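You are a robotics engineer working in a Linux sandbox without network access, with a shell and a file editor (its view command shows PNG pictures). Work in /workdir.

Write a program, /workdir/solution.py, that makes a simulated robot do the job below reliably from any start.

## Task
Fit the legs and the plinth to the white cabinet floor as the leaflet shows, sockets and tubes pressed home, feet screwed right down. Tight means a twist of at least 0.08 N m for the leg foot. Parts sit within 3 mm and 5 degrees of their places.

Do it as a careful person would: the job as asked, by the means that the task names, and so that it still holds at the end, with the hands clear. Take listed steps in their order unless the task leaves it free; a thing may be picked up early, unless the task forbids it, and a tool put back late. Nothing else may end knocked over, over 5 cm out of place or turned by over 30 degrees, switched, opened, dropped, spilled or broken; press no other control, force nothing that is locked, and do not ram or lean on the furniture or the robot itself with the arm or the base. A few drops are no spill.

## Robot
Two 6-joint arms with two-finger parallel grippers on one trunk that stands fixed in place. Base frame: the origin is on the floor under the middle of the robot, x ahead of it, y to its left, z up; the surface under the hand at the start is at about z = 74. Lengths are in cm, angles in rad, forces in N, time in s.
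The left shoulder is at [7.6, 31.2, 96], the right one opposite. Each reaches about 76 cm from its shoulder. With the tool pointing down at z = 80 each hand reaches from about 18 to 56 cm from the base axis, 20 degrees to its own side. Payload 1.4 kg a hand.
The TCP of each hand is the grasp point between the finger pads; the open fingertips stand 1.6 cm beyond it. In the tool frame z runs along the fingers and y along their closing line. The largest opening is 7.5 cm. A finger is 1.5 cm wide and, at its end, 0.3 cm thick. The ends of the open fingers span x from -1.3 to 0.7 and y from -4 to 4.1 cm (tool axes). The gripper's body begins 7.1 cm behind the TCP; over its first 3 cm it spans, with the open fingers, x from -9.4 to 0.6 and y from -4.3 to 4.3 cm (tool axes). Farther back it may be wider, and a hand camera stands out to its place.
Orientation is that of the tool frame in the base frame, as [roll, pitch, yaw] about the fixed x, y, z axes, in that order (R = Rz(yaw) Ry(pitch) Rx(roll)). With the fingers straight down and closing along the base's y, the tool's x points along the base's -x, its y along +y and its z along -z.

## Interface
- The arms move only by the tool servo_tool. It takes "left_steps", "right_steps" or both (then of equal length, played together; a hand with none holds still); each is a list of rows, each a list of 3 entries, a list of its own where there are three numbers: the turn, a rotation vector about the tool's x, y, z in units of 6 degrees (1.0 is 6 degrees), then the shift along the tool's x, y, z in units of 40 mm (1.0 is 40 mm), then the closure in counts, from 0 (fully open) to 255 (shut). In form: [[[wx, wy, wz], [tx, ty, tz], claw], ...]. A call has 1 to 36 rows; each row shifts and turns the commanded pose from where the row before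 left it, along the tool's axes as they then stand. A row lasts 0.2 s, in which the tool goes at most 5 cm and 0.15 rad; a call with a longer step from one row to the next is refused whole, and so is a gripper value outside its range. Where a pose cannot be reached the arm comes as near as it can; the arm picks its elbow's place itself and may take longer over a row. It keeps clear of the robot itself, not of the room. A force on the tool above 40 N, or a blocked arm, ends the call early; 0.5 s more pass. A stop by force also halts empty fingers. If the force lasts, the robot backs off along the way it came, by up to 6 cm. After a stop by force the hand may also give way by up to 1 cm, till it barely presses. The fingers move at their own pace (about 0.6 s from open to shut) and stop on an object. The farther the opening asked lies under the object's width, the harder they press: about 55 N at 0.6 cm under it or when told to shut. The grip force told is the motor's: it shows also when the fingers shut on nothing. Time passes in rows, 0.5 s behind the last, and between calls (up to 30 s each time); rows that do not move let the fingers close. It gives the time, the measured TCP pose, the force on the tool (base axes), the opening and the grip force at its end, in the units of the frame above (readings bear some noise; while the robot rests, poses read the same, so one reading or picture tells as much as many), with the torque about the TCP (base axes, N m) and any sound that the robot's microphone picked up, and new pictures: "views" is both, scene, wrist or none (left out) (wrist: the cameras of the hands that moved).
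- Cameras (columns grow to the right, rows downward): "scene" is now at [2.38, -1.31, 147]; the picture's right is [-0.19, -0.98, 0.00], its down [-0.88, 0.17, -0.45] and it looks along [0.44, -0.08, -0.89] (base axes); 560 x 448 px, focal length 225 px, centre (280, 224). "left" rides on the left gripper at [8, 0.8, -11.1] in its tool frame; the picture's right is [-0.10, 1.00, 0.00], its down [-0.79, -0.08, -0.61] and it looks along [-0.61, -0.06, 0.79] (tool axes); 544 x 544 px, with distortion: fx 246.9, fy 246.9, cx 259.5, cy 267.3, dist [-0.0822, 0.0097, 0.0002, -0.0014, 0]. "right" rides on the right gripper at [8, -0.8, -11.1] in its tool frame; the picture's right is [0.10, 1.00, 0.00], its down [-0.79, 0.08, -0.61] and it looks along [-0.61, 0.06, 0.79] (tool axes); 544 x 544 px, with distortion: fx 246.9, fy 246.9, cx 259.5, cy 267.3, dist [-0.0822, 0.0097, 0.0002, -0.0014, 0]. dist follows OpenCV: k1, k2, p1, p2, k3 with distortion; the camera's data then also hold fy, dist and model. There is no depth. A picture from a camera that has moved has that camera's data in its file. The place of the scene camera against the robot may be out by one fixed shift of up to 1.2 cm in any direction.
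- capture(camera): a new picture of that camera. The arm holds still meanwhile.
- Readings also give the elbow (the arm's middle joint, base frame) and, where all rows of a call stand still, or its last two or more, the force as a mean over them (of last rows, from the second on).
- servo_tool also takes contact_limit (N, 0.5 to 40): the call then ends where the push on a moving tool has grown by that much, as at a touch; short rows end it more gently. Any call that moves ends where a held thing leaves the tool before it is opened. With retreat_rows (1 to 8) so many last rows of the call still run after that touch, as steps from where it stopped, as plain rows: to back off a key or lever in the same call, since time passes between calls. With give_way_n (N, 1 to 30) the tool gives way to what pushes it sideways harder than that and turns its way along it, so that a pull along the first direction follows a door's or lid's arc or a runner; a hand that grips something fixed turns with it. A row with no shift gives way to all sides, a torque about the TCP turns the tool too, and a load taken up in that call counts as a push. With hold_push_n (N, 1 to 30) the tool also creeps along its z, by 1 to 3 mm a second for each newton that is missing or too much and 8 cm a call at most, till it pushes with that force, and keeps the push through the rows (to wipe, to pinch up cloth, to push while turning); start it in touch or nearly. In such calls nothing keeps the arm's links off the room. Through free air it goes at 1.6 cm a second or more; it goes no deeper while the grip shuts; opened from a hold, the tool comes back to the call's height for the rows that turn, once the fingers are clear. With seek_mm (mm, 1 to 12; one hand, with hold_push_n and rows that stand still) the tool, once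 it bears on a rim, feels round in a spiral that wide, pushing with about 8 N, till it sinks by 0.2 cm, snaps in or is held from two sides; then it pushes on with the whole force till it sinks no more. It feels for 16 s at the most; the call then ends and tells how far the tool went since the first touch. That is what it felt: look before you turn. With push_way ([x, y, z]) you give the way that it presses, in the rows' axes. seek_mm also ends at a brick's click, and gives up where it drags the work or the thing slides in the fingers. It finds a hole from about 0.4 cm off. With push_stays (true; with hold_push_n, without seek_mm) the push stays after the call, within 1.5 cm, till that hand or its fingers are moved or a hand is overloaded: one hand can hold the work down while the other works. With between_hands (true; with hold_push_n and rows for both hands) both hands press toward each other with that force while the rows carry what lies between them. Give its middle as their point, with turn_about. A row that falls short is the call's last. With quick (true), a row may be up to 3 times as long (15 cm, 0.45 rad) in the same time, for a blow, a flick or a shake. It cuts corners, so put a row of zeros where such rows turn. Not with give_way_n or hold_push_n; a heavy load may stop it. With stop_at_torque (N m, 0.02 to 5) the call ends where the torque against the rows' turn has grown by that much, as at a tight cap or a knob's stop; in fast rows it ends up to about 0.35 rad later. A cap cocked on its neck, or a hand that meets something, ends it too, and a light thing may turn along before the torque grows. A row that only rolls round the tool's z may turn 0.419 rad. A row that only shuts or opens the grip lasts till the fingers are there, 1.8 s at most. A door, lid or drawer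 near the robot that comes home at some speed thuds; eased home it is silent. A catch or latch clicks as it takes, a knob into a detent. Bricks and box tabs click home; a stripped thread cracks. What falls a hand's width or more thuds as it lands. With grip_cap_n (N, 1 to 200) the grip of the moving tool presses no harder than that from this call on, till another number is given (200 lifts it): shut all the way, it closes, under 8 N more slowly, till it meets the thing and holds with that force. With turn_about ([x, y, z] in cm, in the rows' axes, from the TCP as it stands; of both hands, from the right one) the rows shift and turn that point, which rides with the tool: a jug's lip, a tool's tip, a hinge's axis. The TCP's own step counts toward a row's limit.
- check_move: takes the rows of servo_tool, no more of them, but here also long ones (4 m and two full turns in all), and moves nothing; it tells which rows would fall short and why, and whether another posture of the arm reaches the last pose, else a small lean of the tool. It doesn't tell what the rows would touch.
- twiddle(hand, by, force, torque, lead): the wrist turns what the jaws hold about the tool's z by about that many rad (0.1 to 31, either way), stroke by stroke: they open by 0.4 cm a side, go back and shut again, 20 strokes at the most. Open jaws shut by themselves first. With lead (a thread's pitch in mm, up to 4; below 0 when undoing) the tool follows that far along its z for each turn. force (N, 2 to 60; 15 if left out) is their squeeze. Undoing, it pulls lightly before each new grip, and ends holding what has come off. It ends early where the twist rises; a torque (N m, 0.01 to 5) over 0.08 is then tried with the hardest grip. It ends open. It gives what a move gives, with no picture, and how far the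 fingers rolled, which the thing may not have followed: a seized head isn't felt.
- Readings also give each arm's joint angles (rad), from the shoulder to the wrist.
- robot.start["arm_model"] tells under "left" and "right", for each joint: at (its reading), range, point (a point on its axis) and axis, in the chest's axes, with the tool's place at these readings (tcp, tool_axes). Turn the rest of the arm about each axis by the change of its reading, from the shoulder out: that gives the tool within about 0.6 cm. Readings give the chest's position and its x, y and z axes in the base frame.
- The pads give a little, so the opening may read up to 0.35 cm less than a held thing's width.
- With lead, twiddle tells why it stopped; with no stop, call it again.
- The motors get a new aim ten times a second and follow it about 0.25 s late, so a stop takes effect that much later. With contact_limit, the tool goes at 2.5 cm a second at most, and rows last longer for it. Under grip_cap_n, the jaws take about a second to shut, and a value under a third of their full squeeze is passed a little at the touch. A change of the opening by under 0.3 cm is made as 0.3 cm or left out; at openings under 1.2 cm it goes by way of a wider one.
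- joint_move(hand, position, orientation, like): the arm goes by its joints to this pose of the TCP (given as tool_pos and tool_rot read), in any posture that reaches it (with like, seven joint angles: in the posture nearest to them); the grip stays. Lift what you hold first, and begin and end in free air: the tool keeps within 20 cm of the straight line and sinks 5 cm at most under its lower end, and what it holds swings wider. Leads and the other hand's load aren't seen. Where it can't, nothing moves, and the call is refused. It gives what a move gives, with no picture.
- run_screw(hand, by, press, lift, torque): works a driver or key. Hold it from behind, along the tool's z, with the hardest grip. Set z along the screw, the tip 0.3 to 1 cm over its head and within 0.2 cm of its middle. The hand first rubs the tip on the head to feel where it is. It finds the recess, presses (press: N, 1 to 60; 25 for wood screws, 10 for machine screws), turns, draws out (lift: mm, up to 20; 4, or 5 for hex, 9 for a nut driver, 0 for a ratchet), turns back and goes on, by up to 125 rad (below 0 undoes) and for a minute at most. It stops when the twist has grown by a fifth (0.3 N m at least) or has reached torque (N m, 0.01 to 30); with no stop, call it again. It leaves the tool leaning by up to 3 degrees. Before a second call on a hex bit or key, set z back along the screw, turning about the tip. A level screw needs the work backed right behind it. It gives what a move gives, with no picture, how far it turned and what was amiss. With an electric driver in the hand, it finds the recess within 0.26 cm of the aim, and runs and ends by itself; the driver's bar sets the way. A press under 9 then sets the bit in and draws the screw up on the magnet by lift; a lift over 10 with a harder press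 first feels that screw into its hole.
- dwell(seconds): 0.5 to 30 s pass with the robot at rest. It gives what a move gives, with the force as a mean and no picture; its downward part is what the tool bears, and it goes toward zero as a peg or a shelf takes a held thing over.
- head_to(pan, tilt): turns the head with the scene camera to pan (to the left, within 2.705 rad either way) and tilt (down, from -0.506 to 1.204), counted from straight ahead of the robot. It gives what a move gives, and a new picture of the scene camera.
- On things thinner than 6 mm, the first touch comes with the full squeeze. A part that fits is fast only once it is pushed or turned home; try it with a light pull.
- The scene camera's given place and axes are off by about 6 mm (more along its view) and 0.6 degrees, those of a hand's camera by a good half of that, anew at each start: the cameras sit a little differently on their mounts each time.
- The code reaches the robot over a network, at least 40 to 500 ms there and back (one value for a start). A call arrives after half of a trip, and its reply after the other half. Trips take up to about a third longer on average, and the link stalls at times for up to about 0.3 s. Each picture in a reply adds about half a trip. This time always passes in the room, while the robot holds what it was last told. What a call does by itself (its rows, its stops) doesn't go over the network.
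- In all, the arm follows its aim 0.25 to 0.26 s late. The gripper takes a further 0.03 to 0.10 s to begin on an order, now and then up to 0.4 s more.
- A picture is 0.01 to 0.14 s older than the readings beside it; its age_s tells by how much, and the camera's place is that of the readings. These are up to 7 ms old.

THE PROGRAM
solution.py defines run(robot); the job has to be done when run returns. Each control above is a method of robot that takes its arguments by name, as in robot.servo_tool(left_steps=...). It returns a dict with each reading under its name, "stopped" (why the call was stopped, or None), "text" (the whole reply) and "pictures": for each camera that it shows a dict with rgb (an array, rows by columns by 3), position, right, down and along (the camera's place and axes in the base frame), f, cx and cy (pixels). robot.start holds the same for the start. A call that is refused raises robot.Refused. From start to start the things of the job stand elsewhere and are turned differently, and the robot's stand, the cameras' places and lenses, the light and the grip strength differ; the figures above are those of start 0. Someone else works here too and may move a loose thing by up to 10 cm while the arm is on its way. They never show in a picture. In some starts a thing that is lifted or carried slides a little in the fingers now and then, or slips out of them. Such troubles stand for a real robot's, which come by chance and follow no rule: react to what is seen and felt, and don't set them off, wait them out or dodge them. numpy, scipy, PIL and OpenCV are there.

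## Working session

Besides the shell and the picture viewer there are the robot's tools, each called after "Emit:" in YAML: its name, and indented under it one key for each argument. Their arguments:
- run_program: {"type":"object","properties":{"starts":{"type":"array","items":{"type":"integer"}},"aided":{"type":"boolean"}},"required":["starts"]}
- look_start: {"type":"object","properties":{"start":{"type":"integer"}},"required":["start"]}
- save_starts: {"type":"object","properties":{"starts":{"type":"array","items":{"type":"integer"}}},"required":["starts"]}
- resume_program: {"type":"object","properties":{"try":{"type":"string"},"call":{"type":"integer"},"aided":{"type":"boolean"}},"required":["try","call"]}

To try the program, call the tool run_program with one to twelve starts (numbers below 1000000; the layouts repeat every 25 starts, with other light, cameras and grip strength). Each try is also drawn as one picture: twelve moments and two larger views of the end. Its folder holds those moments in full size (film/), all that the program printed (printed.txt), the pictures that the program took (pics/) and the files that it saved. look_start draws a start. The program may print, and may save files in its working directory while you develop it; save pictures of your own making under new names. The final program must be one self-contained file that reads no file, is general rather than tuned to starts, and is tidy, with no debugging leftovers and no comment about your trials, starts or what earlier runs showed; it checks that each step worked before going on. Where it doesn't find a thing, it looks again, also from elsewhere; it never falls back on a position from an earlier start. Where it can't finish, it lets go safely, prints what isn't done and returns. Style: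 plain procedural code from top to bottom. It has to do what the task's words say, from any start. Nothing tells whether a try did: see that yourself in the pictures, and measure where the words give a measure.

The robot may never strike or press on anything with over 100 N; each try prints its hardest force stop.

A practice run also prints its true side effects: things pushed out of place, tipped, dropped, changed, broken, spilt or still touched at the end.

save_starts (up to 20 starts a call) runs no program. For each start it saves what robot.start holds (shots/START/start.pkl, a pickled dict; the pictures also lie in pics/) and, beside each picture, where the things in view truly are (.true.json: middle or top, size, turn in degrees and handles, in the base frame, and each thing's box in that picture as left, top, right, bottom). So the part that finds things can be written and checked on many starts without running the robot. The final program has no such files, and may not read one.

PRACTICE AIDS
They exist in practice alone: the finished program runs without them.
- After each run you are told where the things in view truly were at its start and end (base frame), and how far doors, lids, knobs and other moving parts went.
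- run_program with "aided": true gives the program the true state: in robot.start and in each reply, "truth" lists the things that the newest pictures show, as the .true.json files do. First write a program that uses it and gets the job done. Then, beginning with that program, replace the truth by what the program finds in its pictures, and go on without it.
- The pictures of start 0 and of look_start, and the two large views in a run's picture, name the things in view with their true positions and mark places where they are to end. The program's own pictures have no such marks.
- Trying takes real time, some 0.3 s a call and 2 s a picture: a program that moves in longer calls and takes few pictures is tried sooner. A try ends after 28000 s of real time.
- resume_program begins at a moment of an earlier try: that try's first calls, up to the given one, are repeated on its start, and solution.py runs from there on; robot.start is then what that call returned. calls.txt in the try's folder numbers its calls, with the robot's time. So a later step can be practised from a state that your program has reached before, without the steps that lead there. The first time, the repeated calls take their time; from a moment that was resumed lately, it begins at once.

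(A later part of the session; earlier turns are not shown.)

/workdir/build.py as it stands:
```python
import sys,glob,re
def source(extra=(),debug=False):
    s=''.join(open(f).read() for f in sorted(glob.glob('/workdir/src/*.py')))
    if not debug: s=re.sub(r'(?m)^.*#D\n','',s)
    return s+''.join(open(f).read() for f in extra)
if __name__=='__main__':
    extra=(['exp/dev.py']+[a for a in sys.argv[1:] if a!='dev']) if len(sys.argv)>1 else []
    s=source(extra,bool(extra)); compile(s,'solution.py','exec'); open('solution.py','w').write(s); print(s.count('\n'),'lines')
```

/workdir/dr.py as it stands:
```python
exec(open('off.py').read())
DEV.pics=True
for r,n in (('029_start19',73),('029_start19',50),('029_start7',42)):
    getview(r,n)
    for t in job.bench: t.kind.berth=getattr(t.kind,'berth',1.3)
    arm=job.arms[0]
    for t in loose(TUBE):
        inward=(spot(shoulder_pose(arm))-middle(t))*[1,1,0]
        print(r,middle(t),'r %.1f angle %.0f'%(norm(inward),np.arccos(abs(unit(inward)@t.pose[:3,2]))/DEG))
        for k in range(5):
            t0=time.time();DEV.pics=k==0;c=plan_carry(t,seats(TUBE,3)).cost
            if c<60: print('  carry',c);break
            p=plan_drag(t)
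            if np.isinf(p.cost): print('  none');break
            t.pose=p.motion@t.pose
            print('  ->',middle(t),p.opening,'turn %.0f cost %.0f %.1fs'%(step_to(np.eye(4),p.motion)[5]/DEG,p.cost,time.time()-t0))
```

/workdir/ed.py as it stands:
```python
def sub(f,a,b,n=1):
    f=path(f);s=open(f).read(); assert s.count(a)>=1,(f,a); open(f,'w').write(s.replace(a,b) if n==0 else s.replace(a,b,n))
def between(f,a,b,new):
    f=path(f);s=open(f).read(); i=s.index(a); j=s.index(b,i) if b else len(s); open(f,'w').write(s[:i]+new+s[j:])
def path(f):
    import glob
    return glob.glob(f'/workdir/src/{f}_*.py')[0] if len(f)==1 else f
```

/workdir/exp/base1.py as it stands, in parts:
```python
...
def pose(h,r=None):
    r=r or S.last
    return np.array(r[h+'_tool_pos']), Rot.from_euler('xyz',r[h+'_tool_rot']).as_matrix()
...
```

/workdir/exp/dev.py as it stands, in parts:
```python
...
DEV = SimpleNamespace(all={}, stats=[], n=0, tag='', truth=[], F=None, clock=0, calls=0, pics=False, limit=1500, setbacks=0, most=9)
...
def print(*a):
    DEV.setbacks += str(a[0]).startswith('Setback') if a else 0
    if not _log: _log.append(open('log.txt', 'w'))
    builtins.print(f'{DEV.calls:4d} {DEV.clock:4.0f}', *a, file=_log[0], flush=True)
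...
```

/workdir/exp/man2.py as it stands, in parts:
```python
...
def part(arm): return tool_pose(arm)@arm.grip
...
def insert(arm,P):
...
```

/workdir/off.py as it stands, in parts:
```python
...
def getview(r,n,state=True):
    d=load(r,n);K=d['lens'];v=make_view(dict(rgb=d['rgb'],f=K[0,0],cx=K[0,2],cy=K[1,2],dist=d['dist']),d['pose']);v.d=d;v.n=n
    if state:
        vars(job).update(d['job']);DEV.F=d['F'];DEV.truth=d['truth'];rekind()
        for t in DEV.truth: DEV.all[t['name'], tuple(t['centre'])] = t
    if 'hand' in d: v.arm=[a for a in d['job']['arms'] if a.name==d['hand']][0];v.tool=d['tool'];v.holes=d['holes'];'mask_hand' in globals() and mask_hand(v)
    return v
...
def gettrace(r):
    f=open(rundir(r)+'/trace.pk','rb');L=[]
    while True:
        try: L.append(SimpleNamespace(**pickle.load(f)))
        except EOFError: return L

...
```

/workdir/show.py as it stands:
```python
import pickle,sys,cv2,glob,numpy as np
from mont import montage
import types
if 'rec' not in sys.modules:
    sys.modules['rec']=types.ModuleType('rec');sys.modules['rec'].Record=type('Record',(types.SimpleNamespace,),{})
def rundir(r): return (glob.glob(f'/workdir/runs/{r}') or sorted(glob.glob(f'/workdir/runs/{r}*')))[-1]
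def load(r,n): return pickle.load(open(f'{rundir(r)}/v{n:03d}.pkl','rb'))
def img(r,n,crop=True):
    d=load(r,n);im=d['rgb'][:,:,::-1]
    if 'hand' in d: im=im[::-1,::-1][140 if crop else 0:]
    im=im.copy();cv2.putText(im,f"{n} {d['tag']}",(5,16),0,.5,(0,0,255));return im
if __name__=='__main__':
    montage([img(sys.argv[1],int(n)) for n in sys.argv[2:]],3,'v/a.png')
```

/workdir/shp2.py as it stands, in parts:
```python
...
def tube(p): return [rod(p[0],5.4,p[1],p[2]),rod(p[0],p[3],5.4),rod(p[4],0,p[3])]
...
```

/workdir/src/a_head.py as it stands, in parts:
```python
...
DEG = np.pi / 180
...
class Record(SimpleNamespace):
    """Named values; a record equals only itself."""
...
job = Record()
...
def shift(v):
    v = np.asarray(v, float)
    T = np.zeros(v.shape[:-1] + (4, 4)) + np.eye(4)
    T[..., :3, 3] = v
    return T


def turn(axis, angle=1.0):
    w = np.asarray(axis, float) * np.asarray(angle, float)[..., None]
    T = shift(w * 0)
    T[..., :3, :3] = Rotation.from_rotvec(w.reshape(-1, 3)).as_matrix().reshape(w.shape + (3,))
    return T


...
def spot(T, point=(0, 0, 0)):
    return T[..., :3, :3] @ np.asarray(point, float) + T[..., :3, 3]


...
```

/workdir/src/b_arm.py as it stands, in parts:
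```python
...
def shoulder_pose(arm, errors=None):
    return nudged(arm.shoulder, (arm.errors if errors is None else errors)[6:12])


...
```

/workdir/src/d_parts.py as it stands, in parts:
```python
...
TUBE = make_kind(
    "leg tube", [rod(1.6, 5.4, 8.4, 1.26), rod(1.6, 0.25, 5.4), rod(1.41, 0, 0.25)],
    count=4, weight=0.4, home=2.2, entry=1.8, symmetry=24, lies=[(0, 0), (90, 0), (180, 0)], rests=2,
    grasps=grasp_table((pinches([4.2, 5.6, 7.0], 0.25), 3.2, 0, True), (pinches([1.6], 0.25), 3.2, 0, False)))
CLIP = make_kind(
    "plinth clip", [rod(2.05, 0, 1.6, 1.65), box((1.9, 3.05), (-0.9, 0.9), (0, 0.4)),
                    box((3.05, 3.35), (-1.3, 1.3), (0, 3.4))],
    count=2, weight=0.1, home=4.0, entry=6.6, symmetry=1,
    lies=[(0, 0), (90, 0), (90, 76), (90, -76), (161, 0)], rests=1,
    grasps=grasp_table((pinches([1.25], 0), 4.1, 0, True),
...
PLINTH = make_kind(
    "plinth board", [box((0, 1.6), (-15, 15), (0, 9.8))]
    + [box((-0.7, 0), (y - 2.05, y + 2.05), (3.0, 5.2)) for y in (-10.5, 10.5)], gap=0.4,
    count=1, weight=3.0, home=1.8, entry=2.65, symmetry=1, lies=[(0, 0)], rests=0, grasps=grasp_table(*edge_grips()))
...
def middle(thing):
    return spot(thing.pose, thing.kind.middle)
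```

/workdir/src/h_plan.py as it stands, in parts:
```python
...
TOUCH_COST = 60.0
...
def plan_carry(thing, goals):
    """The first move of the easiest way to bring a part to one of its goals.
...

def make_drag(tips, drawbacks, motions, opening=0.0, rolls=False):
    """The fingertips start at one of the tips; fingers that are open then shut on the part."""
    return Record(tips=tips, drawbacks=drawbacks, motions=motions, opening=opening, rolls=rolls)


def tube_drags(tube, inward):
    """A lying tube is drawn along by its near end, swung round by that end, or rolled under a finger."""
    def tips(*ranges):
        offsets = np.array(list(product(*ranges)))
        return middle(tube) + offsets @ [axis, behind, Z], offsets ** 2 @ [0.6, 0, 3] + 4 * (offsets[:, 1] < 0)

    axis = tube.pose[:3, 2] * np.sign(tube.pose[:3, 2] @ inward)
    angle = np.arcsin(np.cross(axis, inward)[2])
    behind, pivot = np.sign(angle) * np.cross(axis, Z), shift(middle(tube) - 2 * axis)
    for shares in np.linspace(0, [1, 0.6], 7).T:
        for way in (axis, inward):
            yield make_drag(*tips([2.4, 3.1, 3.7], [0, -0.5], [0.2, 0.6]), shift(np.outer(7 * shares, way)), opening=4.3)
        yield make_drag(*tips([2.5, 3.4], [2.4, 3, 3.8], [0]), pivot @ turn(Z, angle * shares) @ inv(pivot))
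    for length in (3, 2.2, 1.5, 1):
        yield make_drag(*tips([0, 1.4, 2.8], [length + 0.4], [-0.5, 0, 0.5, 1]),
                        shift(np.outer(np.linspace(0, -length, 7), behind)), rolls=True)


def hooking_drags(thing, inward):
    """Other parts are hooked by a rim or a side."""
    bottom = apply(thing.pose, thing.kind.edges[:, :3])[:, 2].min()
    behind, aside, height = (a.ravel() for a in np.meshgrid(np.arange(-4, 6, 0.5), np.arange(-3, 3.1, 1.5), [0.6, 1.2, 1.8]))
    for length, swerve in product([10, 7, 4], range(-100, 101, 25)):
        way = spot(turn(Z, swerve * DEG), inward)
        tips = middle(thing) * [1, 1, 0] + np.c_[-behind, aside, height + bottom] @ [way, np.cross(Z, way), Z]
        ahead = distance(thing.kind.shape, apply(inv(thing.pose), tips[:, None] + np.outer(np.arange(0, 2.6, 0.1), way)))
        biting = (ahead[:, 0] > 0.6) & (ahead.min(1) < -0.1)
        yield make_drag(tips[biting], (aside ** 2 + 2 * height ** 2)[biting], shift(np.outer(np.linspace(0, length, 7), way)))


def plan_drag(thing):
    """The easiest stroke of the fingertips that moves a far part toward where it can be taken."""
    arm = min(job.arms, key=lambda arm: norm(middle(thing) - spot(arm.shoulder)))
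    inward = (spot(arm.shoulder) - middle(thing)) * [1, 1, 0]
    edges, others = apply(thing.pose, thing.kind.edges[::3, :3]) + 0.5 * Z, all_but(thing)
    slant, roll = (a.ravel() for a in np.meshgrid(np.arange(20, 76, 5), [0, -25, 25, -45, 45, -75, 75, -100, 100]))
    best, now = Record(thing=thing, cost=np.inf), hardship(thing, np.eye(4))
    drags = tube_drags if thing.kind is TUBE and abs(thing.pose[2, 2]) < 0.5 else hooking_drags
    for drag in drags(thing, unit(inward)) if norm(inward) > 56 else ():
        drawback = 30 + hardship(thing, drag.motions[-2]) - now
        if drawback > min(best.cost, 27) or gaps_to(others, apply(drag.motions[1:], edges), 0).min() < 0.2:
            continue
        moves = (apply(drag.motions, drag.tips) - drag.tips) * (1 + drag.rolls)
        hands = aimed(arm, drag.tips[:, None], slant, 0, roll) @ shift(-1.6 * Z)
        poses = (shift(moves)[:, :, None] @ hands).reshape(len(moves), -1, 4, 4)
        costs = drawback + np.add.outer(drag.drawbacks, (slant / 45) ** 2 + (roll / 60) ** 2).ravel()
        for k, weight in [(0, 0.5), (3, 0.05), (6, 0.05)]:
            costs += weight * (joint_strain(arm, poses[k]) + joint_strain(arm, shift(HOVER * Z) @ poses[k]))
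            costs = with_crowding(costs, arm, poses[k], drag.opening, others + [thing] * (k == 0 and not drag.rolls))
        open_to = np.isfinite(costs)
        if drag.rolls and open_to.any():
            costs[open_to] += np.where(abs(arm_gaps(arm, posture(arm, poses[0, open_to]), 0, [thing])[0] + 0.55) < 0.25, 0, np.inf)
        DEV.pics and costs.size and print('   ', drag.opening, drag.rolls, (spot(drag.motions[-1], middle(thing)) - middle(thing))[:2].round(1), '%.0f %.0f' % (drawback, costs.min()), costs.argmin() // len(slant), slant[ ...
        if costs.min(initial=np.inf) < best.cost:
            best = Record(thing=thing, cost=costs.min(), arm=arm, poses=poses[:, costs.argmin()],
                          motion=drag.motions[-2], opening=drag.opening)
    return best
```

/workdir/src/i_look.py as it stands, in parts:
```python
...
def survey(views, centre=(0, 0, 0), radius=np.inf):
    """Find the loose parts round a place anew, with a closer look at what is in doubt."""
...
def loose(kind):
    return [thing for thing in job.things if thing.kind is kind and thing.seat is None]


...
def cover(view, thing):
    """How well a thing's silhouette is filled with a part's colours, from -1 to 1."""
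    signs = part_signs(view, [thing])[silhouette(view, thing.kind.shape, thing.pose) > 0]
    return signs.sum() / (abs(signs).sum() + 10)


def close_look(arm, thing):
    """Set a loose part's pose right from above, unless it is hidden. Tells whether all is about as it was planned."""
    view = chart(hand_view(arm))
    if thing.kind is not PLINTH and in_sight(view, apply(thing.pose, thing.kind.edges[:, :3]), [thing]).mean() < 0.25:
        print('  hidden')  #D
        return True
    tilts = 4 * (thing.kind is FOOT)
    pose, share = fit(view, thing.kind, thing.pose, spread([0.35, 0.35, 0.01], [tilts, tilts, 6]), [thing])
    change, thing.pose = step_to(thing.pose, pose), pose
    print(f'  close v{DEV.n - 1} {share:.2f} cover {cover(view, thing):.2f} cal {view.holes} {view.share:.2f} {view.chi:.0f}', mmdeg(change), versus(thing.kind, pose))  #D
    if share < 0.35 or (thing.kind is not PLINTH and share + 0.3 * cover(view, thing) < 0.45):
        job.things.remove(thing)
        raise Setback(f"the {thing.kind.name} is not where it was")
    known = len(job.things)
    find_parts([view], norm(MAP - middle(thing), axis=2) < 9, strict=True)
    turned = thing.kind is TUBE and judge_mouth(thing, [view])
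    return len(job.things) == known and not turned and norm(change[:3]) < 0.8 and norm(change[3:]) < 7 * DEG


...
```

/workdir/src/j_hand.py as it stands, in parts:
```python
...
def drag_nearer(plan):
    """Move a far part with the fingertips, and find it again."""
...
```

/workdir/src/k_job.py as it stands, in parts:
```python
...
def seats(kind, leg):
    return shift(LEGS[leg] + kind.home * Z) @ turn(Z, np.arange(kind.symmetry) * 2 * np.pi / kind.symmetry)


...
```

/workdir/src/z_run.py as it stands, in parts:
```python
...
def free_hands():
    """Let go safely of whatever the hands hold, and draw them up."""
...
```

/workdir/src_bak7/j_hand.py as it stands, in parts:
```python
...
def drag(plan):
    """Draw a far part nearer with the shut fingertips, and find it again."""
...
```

```bash
cd /workdir; cat > dt.py <<'EOF'
import sys
exec(open('off.py').read())
r=sys.argv[1];getview(r,12)
for t in gettrace(r):
    if int(sys.argv[2])<=t.call<=int(sys.argv[3]):
        tip=spot(t.tool,[0,0,1.6])
        L=[(np.array(u['centre'])-DEV.F,u['yaw'],u['tilt']) for u in (t.truth or []) if 'tube' in u['name'] or 'clip' in u['name']]
        print(t.call,t.by[-3:],tip,'q3 %.2f'%t.motor[2],min(L,key=lambda u:norm(u[0]-tip)) if L else '')
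EOF
python3 dt.py 030_start19 61 68; python3 dt.py 030_start7 87 93; for s in 32; do echo == $s; grep -E " drag |dragged| far |Setback|hidden|no drag" runs/030_start$s/log.txt | cut -c1-125 | sed 's/  */ /g' | head -34; done; for s in 7 19 44; do echo == $s; grep -E " drag |dragged| far |Setback|hidden|no drag" runs/030_start$s/log.txt | cut -c1-125 | sed 's/  */ /g' | awk '$1>146' | head -20; done
```

```text
61 ['travel', 'follow', 'follow_together'] [27.91 38.64  6.25] q3 -1.00 (array([26. , 42.1,  1.6]), 48.0, 90)
62 ['land', 'follow', 'follow_together'] [27.94 38.48  4.19] q3 -1.06 (array([26. , 42.1,  1.6]), 48.0, 90)
63 ['land', 'follow', 'follow_together'] [27.59 38.6   3.77] q3 -1.03 (array([26. , 42.1,  1.6]), 48.0, 90)
64 ['drag_nearer', 'land', 'send'] [28.06 38.54  2.44] q3 -1.14 (array([26. , 42.1,  1.6]), -42.0, 90)
65 ['drag_nearer', 'set_fingers', 'send'] [28.07 38.56  2.45] q3 -1.14 (array([26. , 42.1,  1.6]), -42.0, 90)
66 ['drag_nearer', 'follow', 'follow_together'] [23.15 42.66  1.61] q3 -0.43 (array([26.4, 41.8,  1.6]), -38.0, 90)
67 ['drag_nearer', 'set_fingers', 'send'] [23.15 42.66  1.63] q3 -0.43 (array([26.4, 41.8,  1.6]), -38.0, 90)
68 ['drag_nearer', 'follow', 'follow_together'] [23.35 42.72  5.8 ] q3 -0.40 (array([26.4, 41.8,  1.6]), -38.0, 90)
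87 ['travel', 'follow', 'follow_together'] [20.39 23.83  5.28] q3 -0.76 (array([18.4, 26.6,  1.6]), 128.0, 90)
88 ['land', 'follow', 'follow_together'] [20.66 24.36  3.75] q3 -0.79 (array([18.4, 26.6,  1.6]), 128.0, 90)
89 ['drag_nearer', 'land', 'send'] [20.78 24.07  2.5 ] q3 -0.83 (array([18.5, 26.5,  1.6]), 128.0, 90)
90 ['drag_nearer', 'set_fingers', 'send'] [20.78 24.06  2.52] q3 -0.83 (array([18.5, 26.5,  1.6]), 128.0, 90)
91 ['drag_nearer', 'follow', 'follow_together'] [17.33 28.37  3.24] q3 -0.36 (array([17. , 28.5,  1.6]), 128.0, 90)
92 ['drag_nearer', 'set_fingers', 'send'] [17.32 28.37  3.26] q3 -0.36 (array([17. , 28.5,  1.6]), 128.0, 90)
93 ['drag_nearer', 'follow', 'follow_together'] [17.52 28.44  7.84] q3 -0.33 (array([17. , 28.5,  1.6]), 128.0, 90)
== 32
 45 162 far leg tube [20. 24. 2.] r71.9 cost inf
 45 162 drag leg tube [20. 24. 2.] by [-3. 3.] turn 0 slant 65 opening 0.0 cost 33
 54 189 dragged <4.0 -9.6 -0.1 y129 t90/90>
 70 245 far leg tube [19. 26. 2.] r70.5 cost inf
 70 245 drag leg tube [19. 26. 2.] by [-4. 5.] turn 0 slant 65 opening 0.0 cost 29
 78 265 dragged <-1.2 -2.3 -0.2 y128 t90/90>
 94 305 far leg tube [18. 28. 2.] r68.7 cost inf
 94 305 drag leg tube [18. 28. 2.] by [-4. 3.] turn -45 slant 55 opening 0.0 cost 25
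 103 328 dragged <-2.0 -2.6 -0.3 y103 t90/90>
 120 370 far leg tube [17. 30. 2.] r67.9 cost 26
 133 399 far leg tube [26. 34. 2.] r75.8 cost inf
 133 399 drag leg tube [26. 34. 2.] by [-7. 1.] turn 0 slant 60 opening 4.3 cost 221
 142 426 dragged <-54.5 7.4 -0.1 y112 t90/90>
 156 465 far leg tube [26. 34. 2.] r75.8 cost inf
 156 465 drag leg tube [26. 34. 2.] by [-7. 1.] turn 0 slant 60 opening 4.3 cost 221
 158 469 Setback the leg tube is not where it was
 170 501 far leg tube [26. 34. 2.] r75.8 cost inf
 170 501 drag leg tube [26. 34. 2.] by [-7. 1.] turn 0 slant 60 opening 4.3 cost 221
 178 522 dragged <-55.5 8.6 -0.1 y112 t90/90>
 192 561 far leg tube [26. 34. 2.] r75.8 cost inf
 192 561 drag leg tube [26. 34. 2.] by [-7. 1.] turn 0 slant 60 opening 4.3 cost 221
 194 566 Setback the leg tube is not where it was
 208 605 far leg tube [26. 34. 2.] r75.8 cost inf
 208 605 drag leg tube [26. 34. 2.] by [-7. 1.] turn 0 slant 60 opening 4.3 cost 221
 210 610 Setback the leg tube is not where it was
 224 647 far leg tube [26. 34. 2.] r75.8 cost inf
 224 647 drag leg tube [26. 34. 2.] by [-7. 1.] turn 0 slant 60 opening 4.3 cost 221
 232 673 Setback a move was stopped in row 20 (left hand): the arm was blocked (hand on something outside); the commanded po
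 244 708 far leg tube [26. 34. 2.] r75.6 cost inf
 244 708 drag leg tube [26. 34. 2.] by [-7. 1.] turn 0 slant 60 opening 4.3 cost 220
 253 735 dragged <-54.7 9.1 -0.1 y112 t90/90>
== 7
 153 472 far leg tube [16. 31. 2.] r67.2 cost 25
 166 500 far leg tube [26. 34. 2.] r76.5 cost inf
 166 500 drag leg tube [26. 34. 2.] by [-7. 1.] turn 0 slant 60 opening 4.3 cost 220
 175 527 dragged <-53.3 6.3 -0.1 y112 t90/90>
 189 562 far leg tube [26. 34. 2.] r76.5 cost inf
 189 562 drag leg tube [26. 34. 2.] by [-7. 1.] turn 0 slant 60 opening 4.3 cost 221
 198 588 dragged <-53.9 7.8 -0.1 y112 t90/90>
 210 624 far leg tube [26. 34. 2.] r76.5 cost inf
 210 624 drag leg tube [26. 34. 2.] by [-7. 1.] turn 0 slant 60 opening 4.3 cost 220
 212 629 Setback the leg tube is not where it was
 226 663 far leg tube [26. 34. 2.] r76.3 cost inf
 226 663 drag leg tube [26. 34. 2.] by [-7. 1.] turn 0 slant 60 opening 4.3 cost 220
 234 687 Setback a move was stopped in row 20 (left hand): the arm was blocked (hand on something outside); the commanded po
 246 714 far leg tube [26. 34. 2.] r76.5 cost inf
 246 714 drag leg tube [26. 34. 2.] by [-7. 1.] turn 0 slant 60 opening 4.3 cost 221
 254 737 dragged <-53.4 7.3 -0.1 y112 t90/90>
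== 19
 148 448 far leg tube [32. 42. 2.] r80.4 cost inf
 148 448 drag leg tube [32. 42. 2.] by [-7. 0.] turn 0 slant 75 opening 4.3 cost 289
 156 470 dragged <-62.1 -0.9 -0.2 y-59 t90/90>
 166 501 far leg tube [32. 42. 2.] r80.4 cost inf
 166 501 drag leg tube [32. 42. 2.] by [-7. 0.] turn 0 slant 75 opening 4.3 cost 288
 174 522 dragged <-64.1 0.2 -0.1 y-61 t90/90>
 183 552 far leg tube [32. 42. 2.] r80.3 cost inf
 183 552 drag leg tube [32. 42. 2.] by [-7. 0.] turn 0 slant 75 opening 4.3 cost 288
 192 578 dragged <-65.9 3.2 -0.1 y-61 t90/90>
 202 609 far leg tube [32. 42. 2.] r80.3 cost inf
 202 609 drag leg tube [32. 42. 2.] by [-7. 0.] turn 0 slant 75 opening 4.3 cost 288
 210 632 dragged <-64.5 3.1 -0.1 y-61 t90/90>
 222 663 far leg tube [32. 42. 2.] r80.3 cost inf
 222 663 drag leg tube [32. 42. 2.] by [-7. 0.] turn 0 slant 75 opening 4.3 cost 285
 230 686 dragged <-60.0 1.9 -0.3 y-61 t90/90>
== 44
 152 503 far leg tube [31. 39. 2.] r79.6 cost inf
 152 503 drag leg tube [31. 39. 2.] by [-7. 0.] turn 0 slant 75 opening 4.3 cost 284
 160 526 dragged <-57.2 -0.7 -0.1 y-20 t90/90>
 170 554 far leg tube [31. 39. 2.] r79.6 cost inf
 170 554 no drag
 170 554 far plinth clip [ 25. -24. 2.] r73.8 cost inf
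 170 554 drag plinth clip [ 25. -24. 2.] by [-9. -3.] turn 0 slant 55 opening 0.0 cost 101
 179 586 dragged <-36.3 -10.6 -0.0 y41 t0/0>
 188 611 far plinth clip [ 21. -25. 2.] r69.6 cost inf
 188 611 drag plinth clip [ 21. -25. 2.] by [-4. 1.] turn 0 slant 50 opening 0.0 cost 18
 196 637 dragged <-4.7 -1.3 -0.0 y41 t0/0>
 205 658 far plinth clip [ 18. -25. 2.] r66.5 cost 174
 205 658 drag plinth clip [ 18. -25. 2.] by [-3. -6.] turn 0 slant 45 opening 0.0 cost 34
 214 685 dragged <-18.3 -5.2 -0.1 y83 t0/0>
 225 706 far plinth clip [ 17. -30. 2.] r66.9 cost 27
```

```bash
cd /workdir && cat > /tmp/p.py <<'EOF'
import sys; sys.path.insert(0,'/workdir')
from ed import *
between('h','def make_drag(','def hooking_drags','''def make_drag(tips, drawbacks, motions, opening=0.0, rolls=False):
    """The fingertips start at one of the tips; fingers that are open then shut on the part."""
    return Record(tips=tips, drawbacks=drawbacks, motions=motions, opening=opening, rolls=rolls)


def tube_drags(tube, inward):
    """A lying tube is drawn along by its near end, swung round by that end, or rolled under a finger."""
    def tips(*ranges, beyond=0.0):
        offsets = np.array(list(product(*ranges)))
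        return middle(tube) - beyond * inward + offsets @ [axis, behind, Z], offsets ** 2 @ [0.6, 0, 2]

    axis = tube.pose[:3, 2] * np.sign(tube.pose[:3, 2] @ inward)
    angle = np.arcsin(np.cross(axis, inward)[2])
    behind, pivot = np.sign(angle) * np.cross(axis, Z), shift(middle(tube) - 2 * axis)
    for shares in np.linspace(0, [1, 0.6], 7).T:
        yield make_drag(*tips([2.2, 3], [0], [0, 0.4]), shift(np.outer(7 * shares, inward)), opening=4.3)
        yield make_drag(*tips([2.5, 3.4], [2.4, 3, 3.8], [0]), pivot @ turn(Z, angle * shares) @ inv(pivot))
    for length in (3, 2.2, 1.5, 1, 0.6) if abs(angle) > 30 * DEG else ():
        yield make_drag(*tips([0.5, 1.7, 2.8, 3.6], [0], np.arange(-0.6, 1.1, 0.4), beyond=(length + 0.4) / abs(np.sin(angle))),
                        shift(np.outer(np.linspace(0, -length, 7), behind)), rolls=True)


''')
sub('h',"best, now = Record(thing=thing, cost=np.inf), hardship","best, now = Record(thing=thing, cost=np.inf), hardship")
sub('h',"min(best.cost, 27)","min(best.cost, 28)")
sub('h',"""        for k, weight in [(0, 0.5)""","""        costs[(drag.opening > 0) & (abs(poses[0, :, :3, 1] @ thing.pose[:3, 2]) > 0.4)] = np.inf
        for k, weight in [(0, 0.5)""")
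sub('h',"if costs.min(initial=np.inf) < best.cost:","if costs.min(initial=np.inf) < min(best.cost, 2.5 * TOUCH_COST):")
sub('i',"""    if share < 0.35 or (thing.kind is not PLINTH and share + 0.3 * cover(view, thing) < 0.45):
""","""    if share < (0.35 if thing.kind is PLINTH else np.interp(cover(view, thing), [-1, 0.3, 0.7, 0.9], [0.75, 0.35, 0.35, 0.25])):
""")
EOF
python3 /tmp/p.py; python3 dr.py | grep -v "^    "; grep -B1 "not where it was" runs/02[89]*/log.txt | grep close | grep -v start24 | cut -c6-150 | sed 's/  */ /g'
```

```text
029_start19 [26.2 39.8  1.6] r 73.8 angle 89
  -> [24.95 39.84  1.6 ] 0.0 turn 0 cost 32 0.7s
  -> [19.13 40.21  1.6 ] 4.3 turn 0 cost 24 0.6s
  -> [17.16 38.84  1.6 ] 0.0 turn 74 cost 16 0.7s
  carry 22.39852
029_start19 [26.  42.   1.6] r 73.6 angle 49
  -> [20.17 42.19  1.6 ] 4.3 turn 0 cost 23 0.5s
  carry 18.213093
029_start19 [-8.   0.   3.4] r 59.1 angle 42
  carry 10.96222
029_start7 [20.2 24.4  1.6] r 73.5 angle 56
  -> [14.59 25.98  1.6 ] 4.3 turn 0 cost 28 0.8s
  carry 31.878407
029_start7 [26.2 34.4  1.6] r 77.4 angle 61
  none
028_start1/log.txt- 47 159 close v22 0.11 cover -0.41 cal 2 0.97 3 [3.3 -0.3 0.0 | 0.0 0.0 -7.4] <-27.7 -36.3 -0.7 y103 t0/0>
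028_start12/log.txt- 195 573 close v42 0.13 cover -0.98 cal 0 0.00 0 [-5.1 9.5 0.0 | 0.0 -0.0 7.1] <53.5 -39.5 -0.0 y-92 t90/90>
028_start12/log.txt- 265 767 close v58 0.26 cover 0.36 cal 0 0.00 0 [-1.6 9.9 -0.0 | 0.0 0.0 2.3] <0.3 9.0 0.0 y-2 t0/0>
028_start3/log.txt- 77 245 close v26 0.10 cover -0.98 cal 0 0.00 0 [-0.5 -0.4 -0.0 | 0.0 0.0 2.1] <-39.5 61.6 -0.8 y-94 t0/0>
028_start9/log.txt- 100 309 close v28 0.04 cover -0.99 cal 3 0.91 2 [-0.6 -6.1 0.0 | 0.0 0.0 -1.7] <78.4 -30.1 -0.7 y60 t0/0>
028_start9/log.txt- 241 698 close v55 0.59 cover -0.95 cal 0 0.77 1 [0.7 -1.5 -0.0 | 0.0 0.0 -0.3] <0.4 -3.5 -0.1 y-179 t90/90>
028_start9/log.txt- 658 1986 close v139 0.27 cover -0.96 cal 0 0.75 1 [0.4 0.2 -0.0 | 0.0 0.0 -2.4] <14.4 -36.0 -18.0 y-94 t1/0>
028_start9/log.txt- 672 2034 close v143 0.34 cover -0.92 cal 0 0.63 2 [-2.1 1.3 0.0 | 0.0 0.0 1.2] <11.9 -29.6 -18.0 y-93 t1/0>
028_start9/log.txt- 686 2081 close v147 0.30 cover -0.97 cal 0 0.80 1 [-0.6 0.8 0.0 | 0.0 0.0 1.1] <18.4 -16.1 -18.0 y-93 t1/0>
028_start9/log.txt- 700 2132 close v151 0.18 cover -0.49 cal 0 0.36 0 [6.0 -7.2 -0.0 | 0.0 0.0 -0.4] <38.0 -7.3 -17.0 y-93 t19/0>
029_start10/log.txt- 820 2152 close v141 0.35 cover 0.62 cal 0 0.91 3 [-0.7 8.0 -0.1 | 0.0 0.0 1.3] <4.5 -1.0 -0.1 y-180 t0/0>
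029_start13/log.txt- 217 601 close v46 0.08 cover -0.97 cal 0 0.00 0 [-2.6 -2.1 -0.0 | 0.0 0.0 -2.1] <-30.7 -97.3 -0.0 y-103 t0/0>
029_start19/log.txt- 100 309 close v30 0.03 cover -0.99 cal 0 0.00 0 [-2.4 0.6 -0.0 | 0.0 0.0 3.7] <21.6 -90.4 -0.8 y68 t0/0>
029_start22/log.txt- 303 904 close v64 0.20 cover -0.36 cal 0 0.19 0 [5.4 0.5 0.0 | 0.0 0.0 8.1] <6.3 2.8 0.0 y-173 t0/0>
```

```bash
cd /workdir && cat > /tmp/p.py <<'EOF'
import sys; sys.path.insert(0,'/workdir')
from ed import *
sub('h',"tips([2.2, 3], [0], [0, 0.4]),","tips([2.2, 3], [0], [-0.1, 0.3], beyond=0.3),")
EOF
python3 /tmp/p.py; cat > exp/e23.py <<'EOF'
def work():
    DEV.limit = 200; DEV.most = 5
    def out(t): return min(norm((middle(t) - spot(shoulder_pose(a)))[:2]) for a in job.arms)
    for kind in (TUBE, CLIP):
        at = middle(max(loose(kind), key=out))
        for _ in range(8):
            t = min(loose(kind), key=lambda t: norm(middle(t) - at)); at = middle(t)
            try:
                plan = plan_carry(t, seats(kind, 1))
                print('far', kind.name, middle(t).round(), 'r%.1f' % out(t), 'cost %.0f' % plan.cost)
                if plan.cost < TOUCH_COST: break
                plan = plan_drag(t)
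                if np.isinf(plan.cost): print('no drag'); break
                drag_nearer(plan)
            except Setback as why:
                print('Setback', why)
                try:
                    free_hands(); survey([], middle(t), 14)
                except Setback as why: print('Setback', why)
EOF
python3 build.py exp/e23.py
```

```text
2610 lines
```

Emit:
run_program:
  starts: [7,32,19,44,69,24]
  aided: true

```text
start 7: the program ran to its end; ended at 237 s after 77 calls; force stops 0; side effects: none; picture: runs/031_start7/film.png
truly, at the start (base frame, cm): plinth clip middle [55.3, -69.0, 75.7], turned 0.0 degrees; plinth clip middle [74.2, -49.5, 75.7], turned -155.0 degrees; plinth board middle [54.0, -55.6, 78.9], turned -180.0 degrees; leg socket middle [38.0, 13.6, 75.6], turned 56.0 degrees; leg tube middle [74.5, 10.4, 75.6], turned -141.0 degrees; leg foot middle [61.0, -42.5, 75.7], turned 86.0 degrees; leg socket middle [45.7, 30.8, 75.6], turned -40.0 degrees; leg tube middle [63.6, 10.8, 75.6], turned 154.0 degrees; leg foot middle [38.3, -33.3, 75.7], turned -8.0 degrees; leg socket middle [48.1, 9.1, 75.6], turned -107.0 degrees; leg tube middle [80.6, 20.4, 75.6], turned 112.0 degrees; leg foot middle [36.5, -17.1, 75.7], turned -10.0 degrees; leg socket middle [47.2, 20.3, 75.6], turned -93.0 degrees; leg tube middle [56.5, 29.7, 75.6], turned 178.0 degrees; leg foot middle [36.1, -47.5, 75.7], turned -141.0 degrees
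truly, at the end (base frame, cm): plinth clip middle [69.5, -39.1, 75.7], turned -156.0 degrees; leg socket middle [38.0, 13.6, 75.6], turned 56.0 degrees; leg tube middle [74.5, 10.4, 75.6], turned -141.0 degrees; leg foot middle [61.0, -42.5, 75.7], turned 86.0 degrees; leg socket middle [45.7, 30.8, 75.6], turned -40.0 degrees; leg tube middle [63.6, 10.8, 75.6], turned 154.0 degrees; leg foot middle [38.3, -33.3, 75.7], turned -8.0 degrees; leg socket middle [48.1, 9.1, 75.6], turned -107.0 degrees; leg tube middle [80.6, 20.4, 75.6], turned 112.0 degrees; leg foot middle [36.5, -17.1, 75.7], turned -10.0 degrees; leg socket middle [47.2, 20.3, 75.6], turned -93.0 degrees; leg tube middle [56.5, 29.7, 75.6], turned 178.0 degrees; cabinet floor middle [54.5, -14.0, 74.9], turned -90.0 degrees; leaflet middle [84.0, -22.8, 87.3], turned -85.0 degrees

start 32: the program ran to its end; ended at 361 s after 113 calls; force stops 0; side effects: none; picture: runs/031_start32/film.png
truly, at the start (base frame, cm): plinth clip middle [55.3, -69.0, 75.7], turned 0.0 degrees; plinth clip middle [74.2, -49.5, 75.7], turned -155.0 degrees; plinth board middle [54.0, -55.6, 78.9], turned -180.0 degrees; leg socket middle [38.0, 13.6, 75.6], turned 56.0 degrees; leg tube middle [74.5, 10.4, 75.6], turned -141.0 degrees; leg foot middle [61.0, -42.5, 75.7], turned 86.0 degrees; leg socket middle [45.7, 30.8, 75.6], turned -40.0 degrees; leg tube middle [63.6, 10.8, 75.6], turned 154.0 degrees; leg foot middle [38.3, -33.3, 75.7], turned -8.0 degrees; leg socket middle [48.1, 9.1, 75.6], turned -107.0 degrees; leg tube middle [80.6, 20.4, 75.6], turned 112.0 degrees; leg foot middle [36.5, -17.1, 75.7], turned -10.0 degrees; leg socket middle [47.2, 20.3, 75.6], turned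 -93.0 degrees; leg tube middle [56.5, 29.7, 75.6], turned 178.0 degrees; leg foot middle [36.1, -47.5, 75.7], turned -141.0 degrees; cabinet floor middle [54.5, -14.0, 74.9], turned -90.0 degrees
truly, at the end (base frame, cm): plinth clip middle [70.8, -45.5, 75.7], turned -155.0 degrees; plinth board middle [54.0, -55.6, 78.9], turned -180.0 degrees; leg socket middle [38.0, 13.6, 75.6], turned 56.0 degrees; leg tube middle [74.5, 10.4, 75.6], turned -141.0 degrees; leg foot middle [61.0, -42.5, 75.7], turned 86.0 degrees; leg socket middle [45.7, 30.8, 75.6], turned -40.0 degrees; leg tube middle [63.6, 10.8, 75.6], turned 154.0 degrees; leg foot middle [38.3, -33.3, 75.7], turned -8.0 degrees; leg socket middle [48.1, 9.1, 75.6], turned -107.0 degrees; leg tube middle [81.0, 20.5, 75.6], turned 21.0 degrees; leg foot middle [36.5, -17.1, 75.7], turned -10.0 degrees; leg socket middle [47.2, 20.3, 75.6], turned -93.0 degrees; leg tube middle [56.5, 29.7, 75.6], turned 178.0 degrees; leg foot middle [36.1, -47.5, 75.7], turned -141.0 degrees; cabinet floor middle [54.5, -14.0, 74.9], turned -90.0 degrees; leaflet middle [84.0, -22.8, 87.3], turned -85.0 degrees

start 19: the program ran to its end; ended at 568 s after 200 calls; force stops 0; side effects: none; picture: runs/031_start19/film.png
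truly, at the start (base frame, cm): plinth clip middle [65.6, -37.7, 75.7], turned 1.0 degrees; plinth clip middle [79.5, -37.9, 75.7], turned 46.0 degrees; plinth board middle [54.0, -55.6, 78.9], turned -180.0 degrees; leg socket middle [40.3, 10.9, 75.6], turned -122.0 degrees; leg tube middle [69.9, 6.6, 75.6], turned 141.0 degrees; leg foot middle [51.3, -32.8, 75.7], turned -2.0 degrees; leg socket middle [42.3, 30.2, 75.6], turned -156.0 degrees; leg tube middle [62.0, 16.6, 78.2], turned -90.0 degrees; leg foot middle [34.0, -12.1, 75.7], turned -115.0 degrees; leg socket middle [53.5, 9.1, 75.6], turned 66.0 degrees; leg tube middle [61.1, 28.9, 75.6], turned -79.0 degrees; leg foot middle [34.3, -32.6, 75.7], turned 134.0 degrees; leg socket middle [53.4, 21.4, 75.6], turned 69.0 degrees; leg tube middle [80.5, 28.1, 75.6], turned 48.0 degrees; leg foot middle [35.2, -44.8, 75.7], turned 90.0 degrees
truly, at the end (base frame, cm): plinth clip middle [65.6, -37.7, 75.7], turned 1.0 degrees; plinth clip middle [80.4, -37.0, 75.7], turned 34.0 degrees; plinth board middle [54.0, -55.6, 78.9], turned -180.0 degrees; leg socket middle [40.3, 10.9, 75.6], turned -122.0 degrees; leg tube middle [69.9, 6.6, 75.6], turned 141.0 degrees; leg foot middle [51.3, -32.8, 75.7], turned -2.0 degrees; leg socket middle [42.3, 30.2, 75.6], turned -156.0 degrees; leg tube middle [62.0, 16.6, 78.2], turned -90.0 degrees; leg foot middle [34.0, -12.1, 75.7], turned -115.0 degrees; leg socket middle [53.5, 9.1, 75.6], turned 66.0 degrees; leg tube middle [61.1, 28.9, 75.6], turned -79.0 degrees; leg foot middle [34.3, -32.6, 75.7], turned 134.0 degrees; leg socket middle [53.4, 21.4, 75.6], turned 69.0 degrees; leg tube middle [70.8, 31.7, 75.6], turned -56.0 degrees; leg foot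 middle [35.2, -44.8, 75.7], turned 90.0 degrees; cabinet floor middle [54.5, -14.0, 74.9], turned -90.0 degrees

start 44: the program ran to its end; ended at 617 s after 200 calls; force stops 0; side effects: none; picture: runs/031_start44/film.png
truly, at the start (base frame, cm): plinth clip middle [65.6, -37.7, 75.7], turned 1.0 degrees; plinth clip middle [79.5, -37.9, 75.7], turned 46.0 degrees; plinth board middle [54.0, -55.6, 78.9], turned -180.0 degrees; leg socket middle [40.3, 10.9, 75.6], turned -122.0 degrees; leg tube middle [69.9, 6.6, 75.6], turned 141.0 degrees; leg foot middle [51.3, -32.8, 75.7], turned -2.0 degrees; leg socket middle [42.3, 30.2, 75.6], turned -156.0 degrees; leg tube middle [62.0, 16.6, 78.2], turned -90.0 degrees; leg foot middle [34.0, -12.1, 75.7], turned -115.0 degrees; leg socket middle [53.5, 9.1, 75.6], turned 66.0 degrees; leg tube middle [61.1, 28.9, 75.6], turned -79.0 degrees; leg foot middle [34.3, -32.6, 75.7], turned 134.0 degrees; leg socket middle [53.4, 21.4, 75.6], turned 69.0 degrees; leg tube middle [80.5, 28.1, 75.6], turned 48.0 degrees; leg foot middle [35.2, -44.8, 75.7], turned 90.0 degrees
truly, at the end (base frame, cm): plinth clip middle [65.6, -37.7, 75.7], turned 1.0 degrees; plinth clip middle [72.7, -40.4, 75.7], turned 44.0 degrees; plinth board middle [54.0, -55.6, 78.9], turned -180.0 degrees; leg socket middle [40.3, 10.9, 75.6], turned -122.0 degrees; leg tube middle [69.9, 6.6, 75.6], turned 141.0 degrees; leg foot middle [51.3, -32.8, 75.7], turned -2.0 degrees; leg socket middle [42.3, 30.2, 75.6], turned -156.0 degrees; leg tube middle [62.0, 16.6, 78.2], turned -90.0 degrees; leg foot middle [34.0, -12.1, 75.7], turned -115.0 degrees; leg socket middle [53.5, 9.1, 75.6], turned 66.0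 degrees; leg tube middle [61.1, 28.9, 75.6], turned -79.0 degrees; leg foot middle [34.3, -32.6, 75.7], turned 134.0 degrees; leg socket middle [53.4, 21.4, 75.6], turned 69.0 degrees; leg tube middle [70.5, 31.6, 75.6], turned 127.0 degrees; leg foot middle [35.2, -44.8, 75.7], turned 90.0 degrees; cabinet floor middle [54.5, -14.0, 74.9], turned -90.0 degrees

start 69: the program ran to its end; ended at 559 s after 200 calls; force stops 0; side effects: none; picture: runs/031_start69/film.png
truly, at the start (base frame, cm): plinth clip middle [65.6, -37.7, 75.7], turned 1.0 degrees; plinth clip middle [79.5, -37.9, 75.7], turned 46.0 degrees; plinth board middle [54.0, -55.6, 78.9], turned -180.0 degrees; leg socket middle [40.3, 10.9, 75.6], turned -122.0 degrees; leg tube middle [69.9, 6.6, 75.6], turned 141.0 degrees; leg foot middle [51.3, -32.8, 75.7], turned -2.0 degrees; leg socket middle [42.3, 30.2, 75.6], turned -156.0 degrees; leg tube middle [62.0, 16.6, 78.2], turned -90.0 degrees; leg foot middle [34.0, -12.1, 75.7], turned -115.0 degrees; leg socket middle [53.5, 9.1, 75.6], turned 66.0 degrees; leg tube middle [61.1, 28.9, 75.6], turned -79.0 degrees; leg foot middle [34.3, -32.6, 75.7], turned 134.0 degrees; leg socket middle [53.4, 21.4, 75.6], turned 69.0 degrees; leg tube middle [80.5, 28.1, 75.6], turned 48.0 degrees; leg foot middle [35.2, -44.8, 75.7], turned 90.0 degrees
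truly, at the end (base frame, cm): plinth clip middle [65.6, -37.7, 75.7], turned 1.0 degrees; plinth clip middle [81.2, -39.9, 75.7], turned 38.0 degrees; plinth board middle [54.0, -55.6, 78.9], turned -180.0 degrees; leg socket middle [40.3, 10.9, 75.6], turned -122.0 degrees; leg tube middle [69.9, 6.6, 75.6], turned 141.0 degrees; leg foot middle [51.3, -32.8, 75.7], turned -2.0 degrees; leg socket middle [42.3, 30.2, 75.6], turned -156.0 degrees; leg tube middle [62.0, 16.6, 78.2], turned -90.0 degrees; leg foot middle [34.0, -12.1, 75.7], turned -115.0 degrees; leg socket middle [53.5, 9.1, 75.6], turned 66.0 degrees; leg tube middle [61.1, 28.9, 75.6], turned -79.0 degrees; leg foot middle [34.3, -32.6, 75.7], turned 134.0 degrees; leg socket middle [53.4, 21.4, 75.6], turned 69.0 degrees; leg tube middle [77.5, 31.3, 75.6], turned 137.0 degrees; leg foot middle [35.2, -44.8, 75.7], turned 90.0 degrees; cabinet floor middle [54.5, -14.0, 74.9], turned -90.0 degrees

start 24: the program ran to its end; ended at 318 s after 96 calls; force stops 0; side effects: none; picture: runs/031_start24/film.png
truly, at the start (base frame, cm): plinth clip middle [64.5, -57.3, 75.7], turned 53.0 degrees; plinth clip middle [57.3, -39.1, 75.7], turned 151.0 degrees; plinth board middle [49.0, -50.6, 78.9], turned -180.0 degrees; leg socket middle [36.4, 13.4, 75.6], turned 77.0 degrees; leg tube middle [61.2, 14.9, 75.6], turned -97.0 degrees; leg foot middle [49.0, -28.2, 75.7], turned 142.0 degrees; leg socket middle [34.7, 23.0, 75.6], turned 139.0 degrees; leg tube middle [52.1, 23.6, 75.6], turned 93.0 degrees; leg foot middle [58.0, -31.0, 75.7], turned -171.0 degrees; leg socket middle [46.3, 11.5, 75.6], turned 84.0 degrees; leg tube middle [62.9, 29.4, 75.6],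 turned 173.0 degrees; leg foot middle [31.3, -13.1, 75.7], turned -92.0 degrees; leg socket middle [45.4, 25.2, 75.6], turned -97.0 degrees; leg tube middle [48.2, 34.1, 75.6], turned 31.0 degrees; leg foot middle [42.1, -60.2, 75.7], turned 4.0 degrees; cabinet floor middle [49.5, -9.0, 74.9], turned -90.0 degrees
truly, at the end (base frame, cm): plinth clip middle [49.5, -56.4, 75.7], turned -15.0 degrees; plinth clip middle [57.3, -39.1, 75.7], turned 151.0 degrees; plinth board middle [49.0, -50.6, 78.9], turned -180.0 degrees; leg socket middle [36.4, 13.4, 75.6], turned 77.0 degrees; leg tube middle [61.2, 14.9, 75.6], turned -97.0 degrees; leg foot middle [49.0, -28.2, 75.7], turned 142.0 degrees; leg socket middle [34.7, 23.0, 75.6], turned 139.0 degrees; leg tube middle [52.1, 23.6, 75.6], turned 93.0 degrees; leg foot middle [58.0, -31.0, 75.7], turned -171.0 degrees; leg socket middle [46.3, 11.5, 75.6], turned 84.0 degrees; leg tube middle [62.9, 29.4, 75.6], turned 173.0 degrees; leg foot middle [31.3, -13.1, 75.7], turned -92.0 degrees; leg socket middle [45.4, 25.2, 75.6], turned -97.0 degrees; leg tube middle [48.2, 34.1, 75.6], turned 31.0 degrees; leg foot middle [42.1, -60.2, 75.7], turned 4.0 degrees; cabinet floor middle [49.5, -9.0, 74.9], turned -90.0 degrees
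```

```bash
cd /workdir; for d in runs/031*; do echo == $d; grep -E " drag |dragged| far |Setback|hidden|no drag|pinched [1-9]" $d/log.txt | cut -c11-125 | tr '\n' ' ' | sed 's/ far /\nfar /g; s/  */ /g; s/leg //g; s/plinth //g; s/drag [a-z]* \[[^]]*\]//g' ; echo; done
```

```text
== runs/031_start19
far tube [26. 42. 2.] r73.5 cost inf  by [-2. 2.] turn 0 slant 65 opening 0.0 cost 33 dragged <-7.2 3.5 -0.1 y138 t90/90>
far tube [25. 42. 2.] r72.9 cost inf  by [-2. 2.] turn 0 slant 65 opening 0.0 cost 32 dragged <-1.5 -1.2 -0.1 y138 t90/90>
far tube [24. 43. 2.] r71.9 cost inf  by [-3. 3.] turn 0 slant 65 opening 0.0 cost 31 dragged <0.7 -2.1 -0.1 y138 t90/90>
far tube [23. 45. 2.] r70.3 cost inf  by [-4. 4.] turn 0 slant 65 opening 0.0 cost 30 dragged <2.6 -2.4 -0.2 y-42 t90/90>
far tube [21. 47. 2.] r68.1 cost 108  by [-7. -0.] turn 0 slant 45 opening 4.3 cost 20 dragged <-76.7 9.4 -0.1 y-49 t90/90>
far tube [22. 46. 2.] r69.9 cost 112  by [-7. -0.] turn 0 slant 45 opening 4.3 cost 18 pinched 3.04 dragged <7.1 2.0 -0.1 y-56 t90/90>
far tube [16. 46. 2.] r63.9 cost 26
far clip [ 25. -24. 2.] r74.7 cost inf  by [-1. 4.] turn 0 slant 60 opening 0.0 cost 110 dragged <-9.0 26.7 0.0 y38 t0/0>
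far clip [ 25. -23. 2.] r75.1 cost inf  by [-1. 4.] turn 0 slant 60 opening 0.0 cost 47 dragged <-9.1 29.9 0.0 y34 t0/0> 
== runs/031_start24
far tube [12. 24. 2.] r56.1 cost 17
far clip [ 15. -48. 2.] r65.9 cost inf  by [-4. -2.] turn 0 slant 35 opening 0.0 cost 28 hidden dragged <42.0 -195.6 -0.0 y151 t0/0>
far clip [ 13. -49. 2.] r64.2 cost inf  by [-10. 0.] turn 0 slant 35 opening 0.0 cost 21 hidden dragged <-35.3 -189.8 -0.0 y151 t0/0>
far clip [ 5. -48. 2.] r57.3 cost 155  by [-7. 0.] turn 0 slant 30 opening 0.0 cost 19 hidden dragged <-82.2 -177.9 -0.0 y151 t0/0>
far clip [ -0. -47. 2.] r52.2 cost 20 
== runs/031_start32
far tube [26. 34. 2.] r77.0 cost inf  by [-1. -0.] turn 0 slant 75 opening 0.0 cost 53 dragged <-6.9 -0.0 -0.1 y21 t90/90>
far tube [27. 34. 2.] r77.5 cost inf no drag
far clip [ 20. -35. 2.] r71.7 cost inf  by [-2. 4.] turn 0 slant 55 opening 0.0 cost 34 dragged <-2.4 12.1 -0.0 y-157 t0/0>
far clip [ 19. -34. 2.] r70.5 cost inf  by [-4. 9.] turn 0 slant 45 opening 0.0 cost 14 dragged <-29.6 63.3 0.0 y-159 t0/0>
far clip [ 18. -32. 2.] r69.7 cost inf  by [-8. 6.] turn 0 slant 45 opening 0.0 cost 13 dragged <-43.6 43.2 -0.0 y-155 t0/0>
far clip [ 16. -31. 2.] r67.3 cost 13 
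== runs/031_start44
far tube [26. 42. 2.] r73.6 cost inf  by [-2. 2.] turn 0 slant 65 opening 0.0 cost 34 dragged <-1.2 4.3 -0.1 y138 t90/90>
far tube [25. 42. 2.] r73.0 cost inf  by [-2. 2.] turn 0 slant 65 opening 0.0 cost 33 dragged <-0.4 2.4 -0.0 y138 t90/90>
far tube [25. 43. 2.] r72.4 cost inf  by [-3. 3.] turn 0 slant 65 opening 0.0 cost 32 dragged <1.5 -2.7 -0.1 y137 t90/90>
far tube [23. 45. 2.] r70.8 cost inf  by [-3. 3.] turn 0 slant 65 opening 0.0 cost 30 dragged <0.5 -3.6 -0.1 y-43 t90/90>
far tube [22. 46. 2.] r69.4 cost inf  by [-7. -0.] turn 0 slant 45 opening 4.3 cost 29 pinched 3.06 dragged <1.8 4.6 -0.1 y127 t90/90>
far tube [16. 46. 2.] r63.6 cost 26
far clip [ 25. -24. 2.] r74.8 cost inf  by [-9. -3.] turn 0 slant 55 opening 0.0 cost 101 dragged <-45.1 -15.2 -0.0 y39 t0/0>
far clip [ 21. -25. 2.] r71.3 cost inf  by [-4. 0.] turn 0 slant 50 opening 0.0 cost 22 dragged <-8.0 -3.2 0.0 y40 t0/0>
far clip [ 19. -24. 2.] r68.6 cost 179  by [-4. -9.] turn 0 slant 45 opening 0.0 cost 29 dragged <-24.2 -52.3 -0.0 y44 t0/0>
far clip [ 18. -26. 2.] r68.3 cost 177  by [-4. 6.] turn 0 slant 50 opening 0.0 cost 30 
== runs/031_start69
far tube [26. 42. 2.] r73.6 cost inf  by [-2. 2.] turn 0 slant 65 opening 0.0 cost 33 dragged <-0.7 -0.3 -0.1 y137 t90/90>
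far tube [25. 43. 2.] r72.8 cost inf  by [-3. 3.] turn 0 slant 65 opening 0.0 cost 31 dragged <-6.3 6.0 -0.1 y137 t90/90>
far tube [25. 43. 2.] r72.2 cost inf  by [-3. 3.] turn 0 slant 65 opening 0.0 cost 30 dragged <5.9 -3.7 -0.0 y137 t90/90>
far tube [23. 45. 2.] r70.6 cost inf  by [-7. -0.] turn 0 slant 45 opening 4.3 cost 25 Setback the tube is not where it was
far tube [23. 45. 2.] r70.6 cost inf  by [-7. -0.] turn 0 slant 45 opening 4.3 cost 25 Setback the tube is not where it was
far tube [23. 45. 2.] r70.6 cost inf  by [-7. -0.] turn 0 slant 45 opening 4.3 cost 25 Setback the tube is not where it was
far tube [23. 45. 2.] r70.6 cost inf  by [-7. -0.] turn 0 slant 45 opening 4.3 cost 25 Setback the tube is not where it was
far tube [23. 45. 2.] r70.6 cost inf  by [-7. -0.] turn 0 slant 45 opening 4.3 cost 25
far clip [ 25. -24. 2.] r74.7 cost inf  by [-1. 7.] turn 0 slant 60 opening 0.0 cost 44 dragged <-15.8 48.7 -0.0 y28 t0/0>
far clip [ 25. -23. 2.] r74.8 cost inf  by [-1. -4.] turn 0 slant 60 opening 0.0 cost 43 dragged <-19.1 -18.0 -0.1 y34 t0/0>
far clip [ 26. -24. 2.] r75.6 cost inf  by [-1. -4.] turn 0 slant 65 opening 0.0 cost 44 dragged <-21.8 -14.3 -0.2 y38 t0/0> 
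== runs/031_start7
far tube [26. 34. 2.] r77.2 cost inf no drag
far clip [ 20. -35. 2.] r71.8 cost inf  by [-2. 4.] turn 0 slant 55 opening 0.0 cost 34 dragged <-0.9 4.8 -0.0 y-158 t0/0>
far clip [ 18. -33. 2.] r69.9 cost inf  by [-4. 9.] turn 0 slant 45 opening 0.0 cost 16 dragged <-1.2 -3.2 0.0 y-156 t0/0>
far clip [ 15. -25. 2.] r65.0 cost 15 
```

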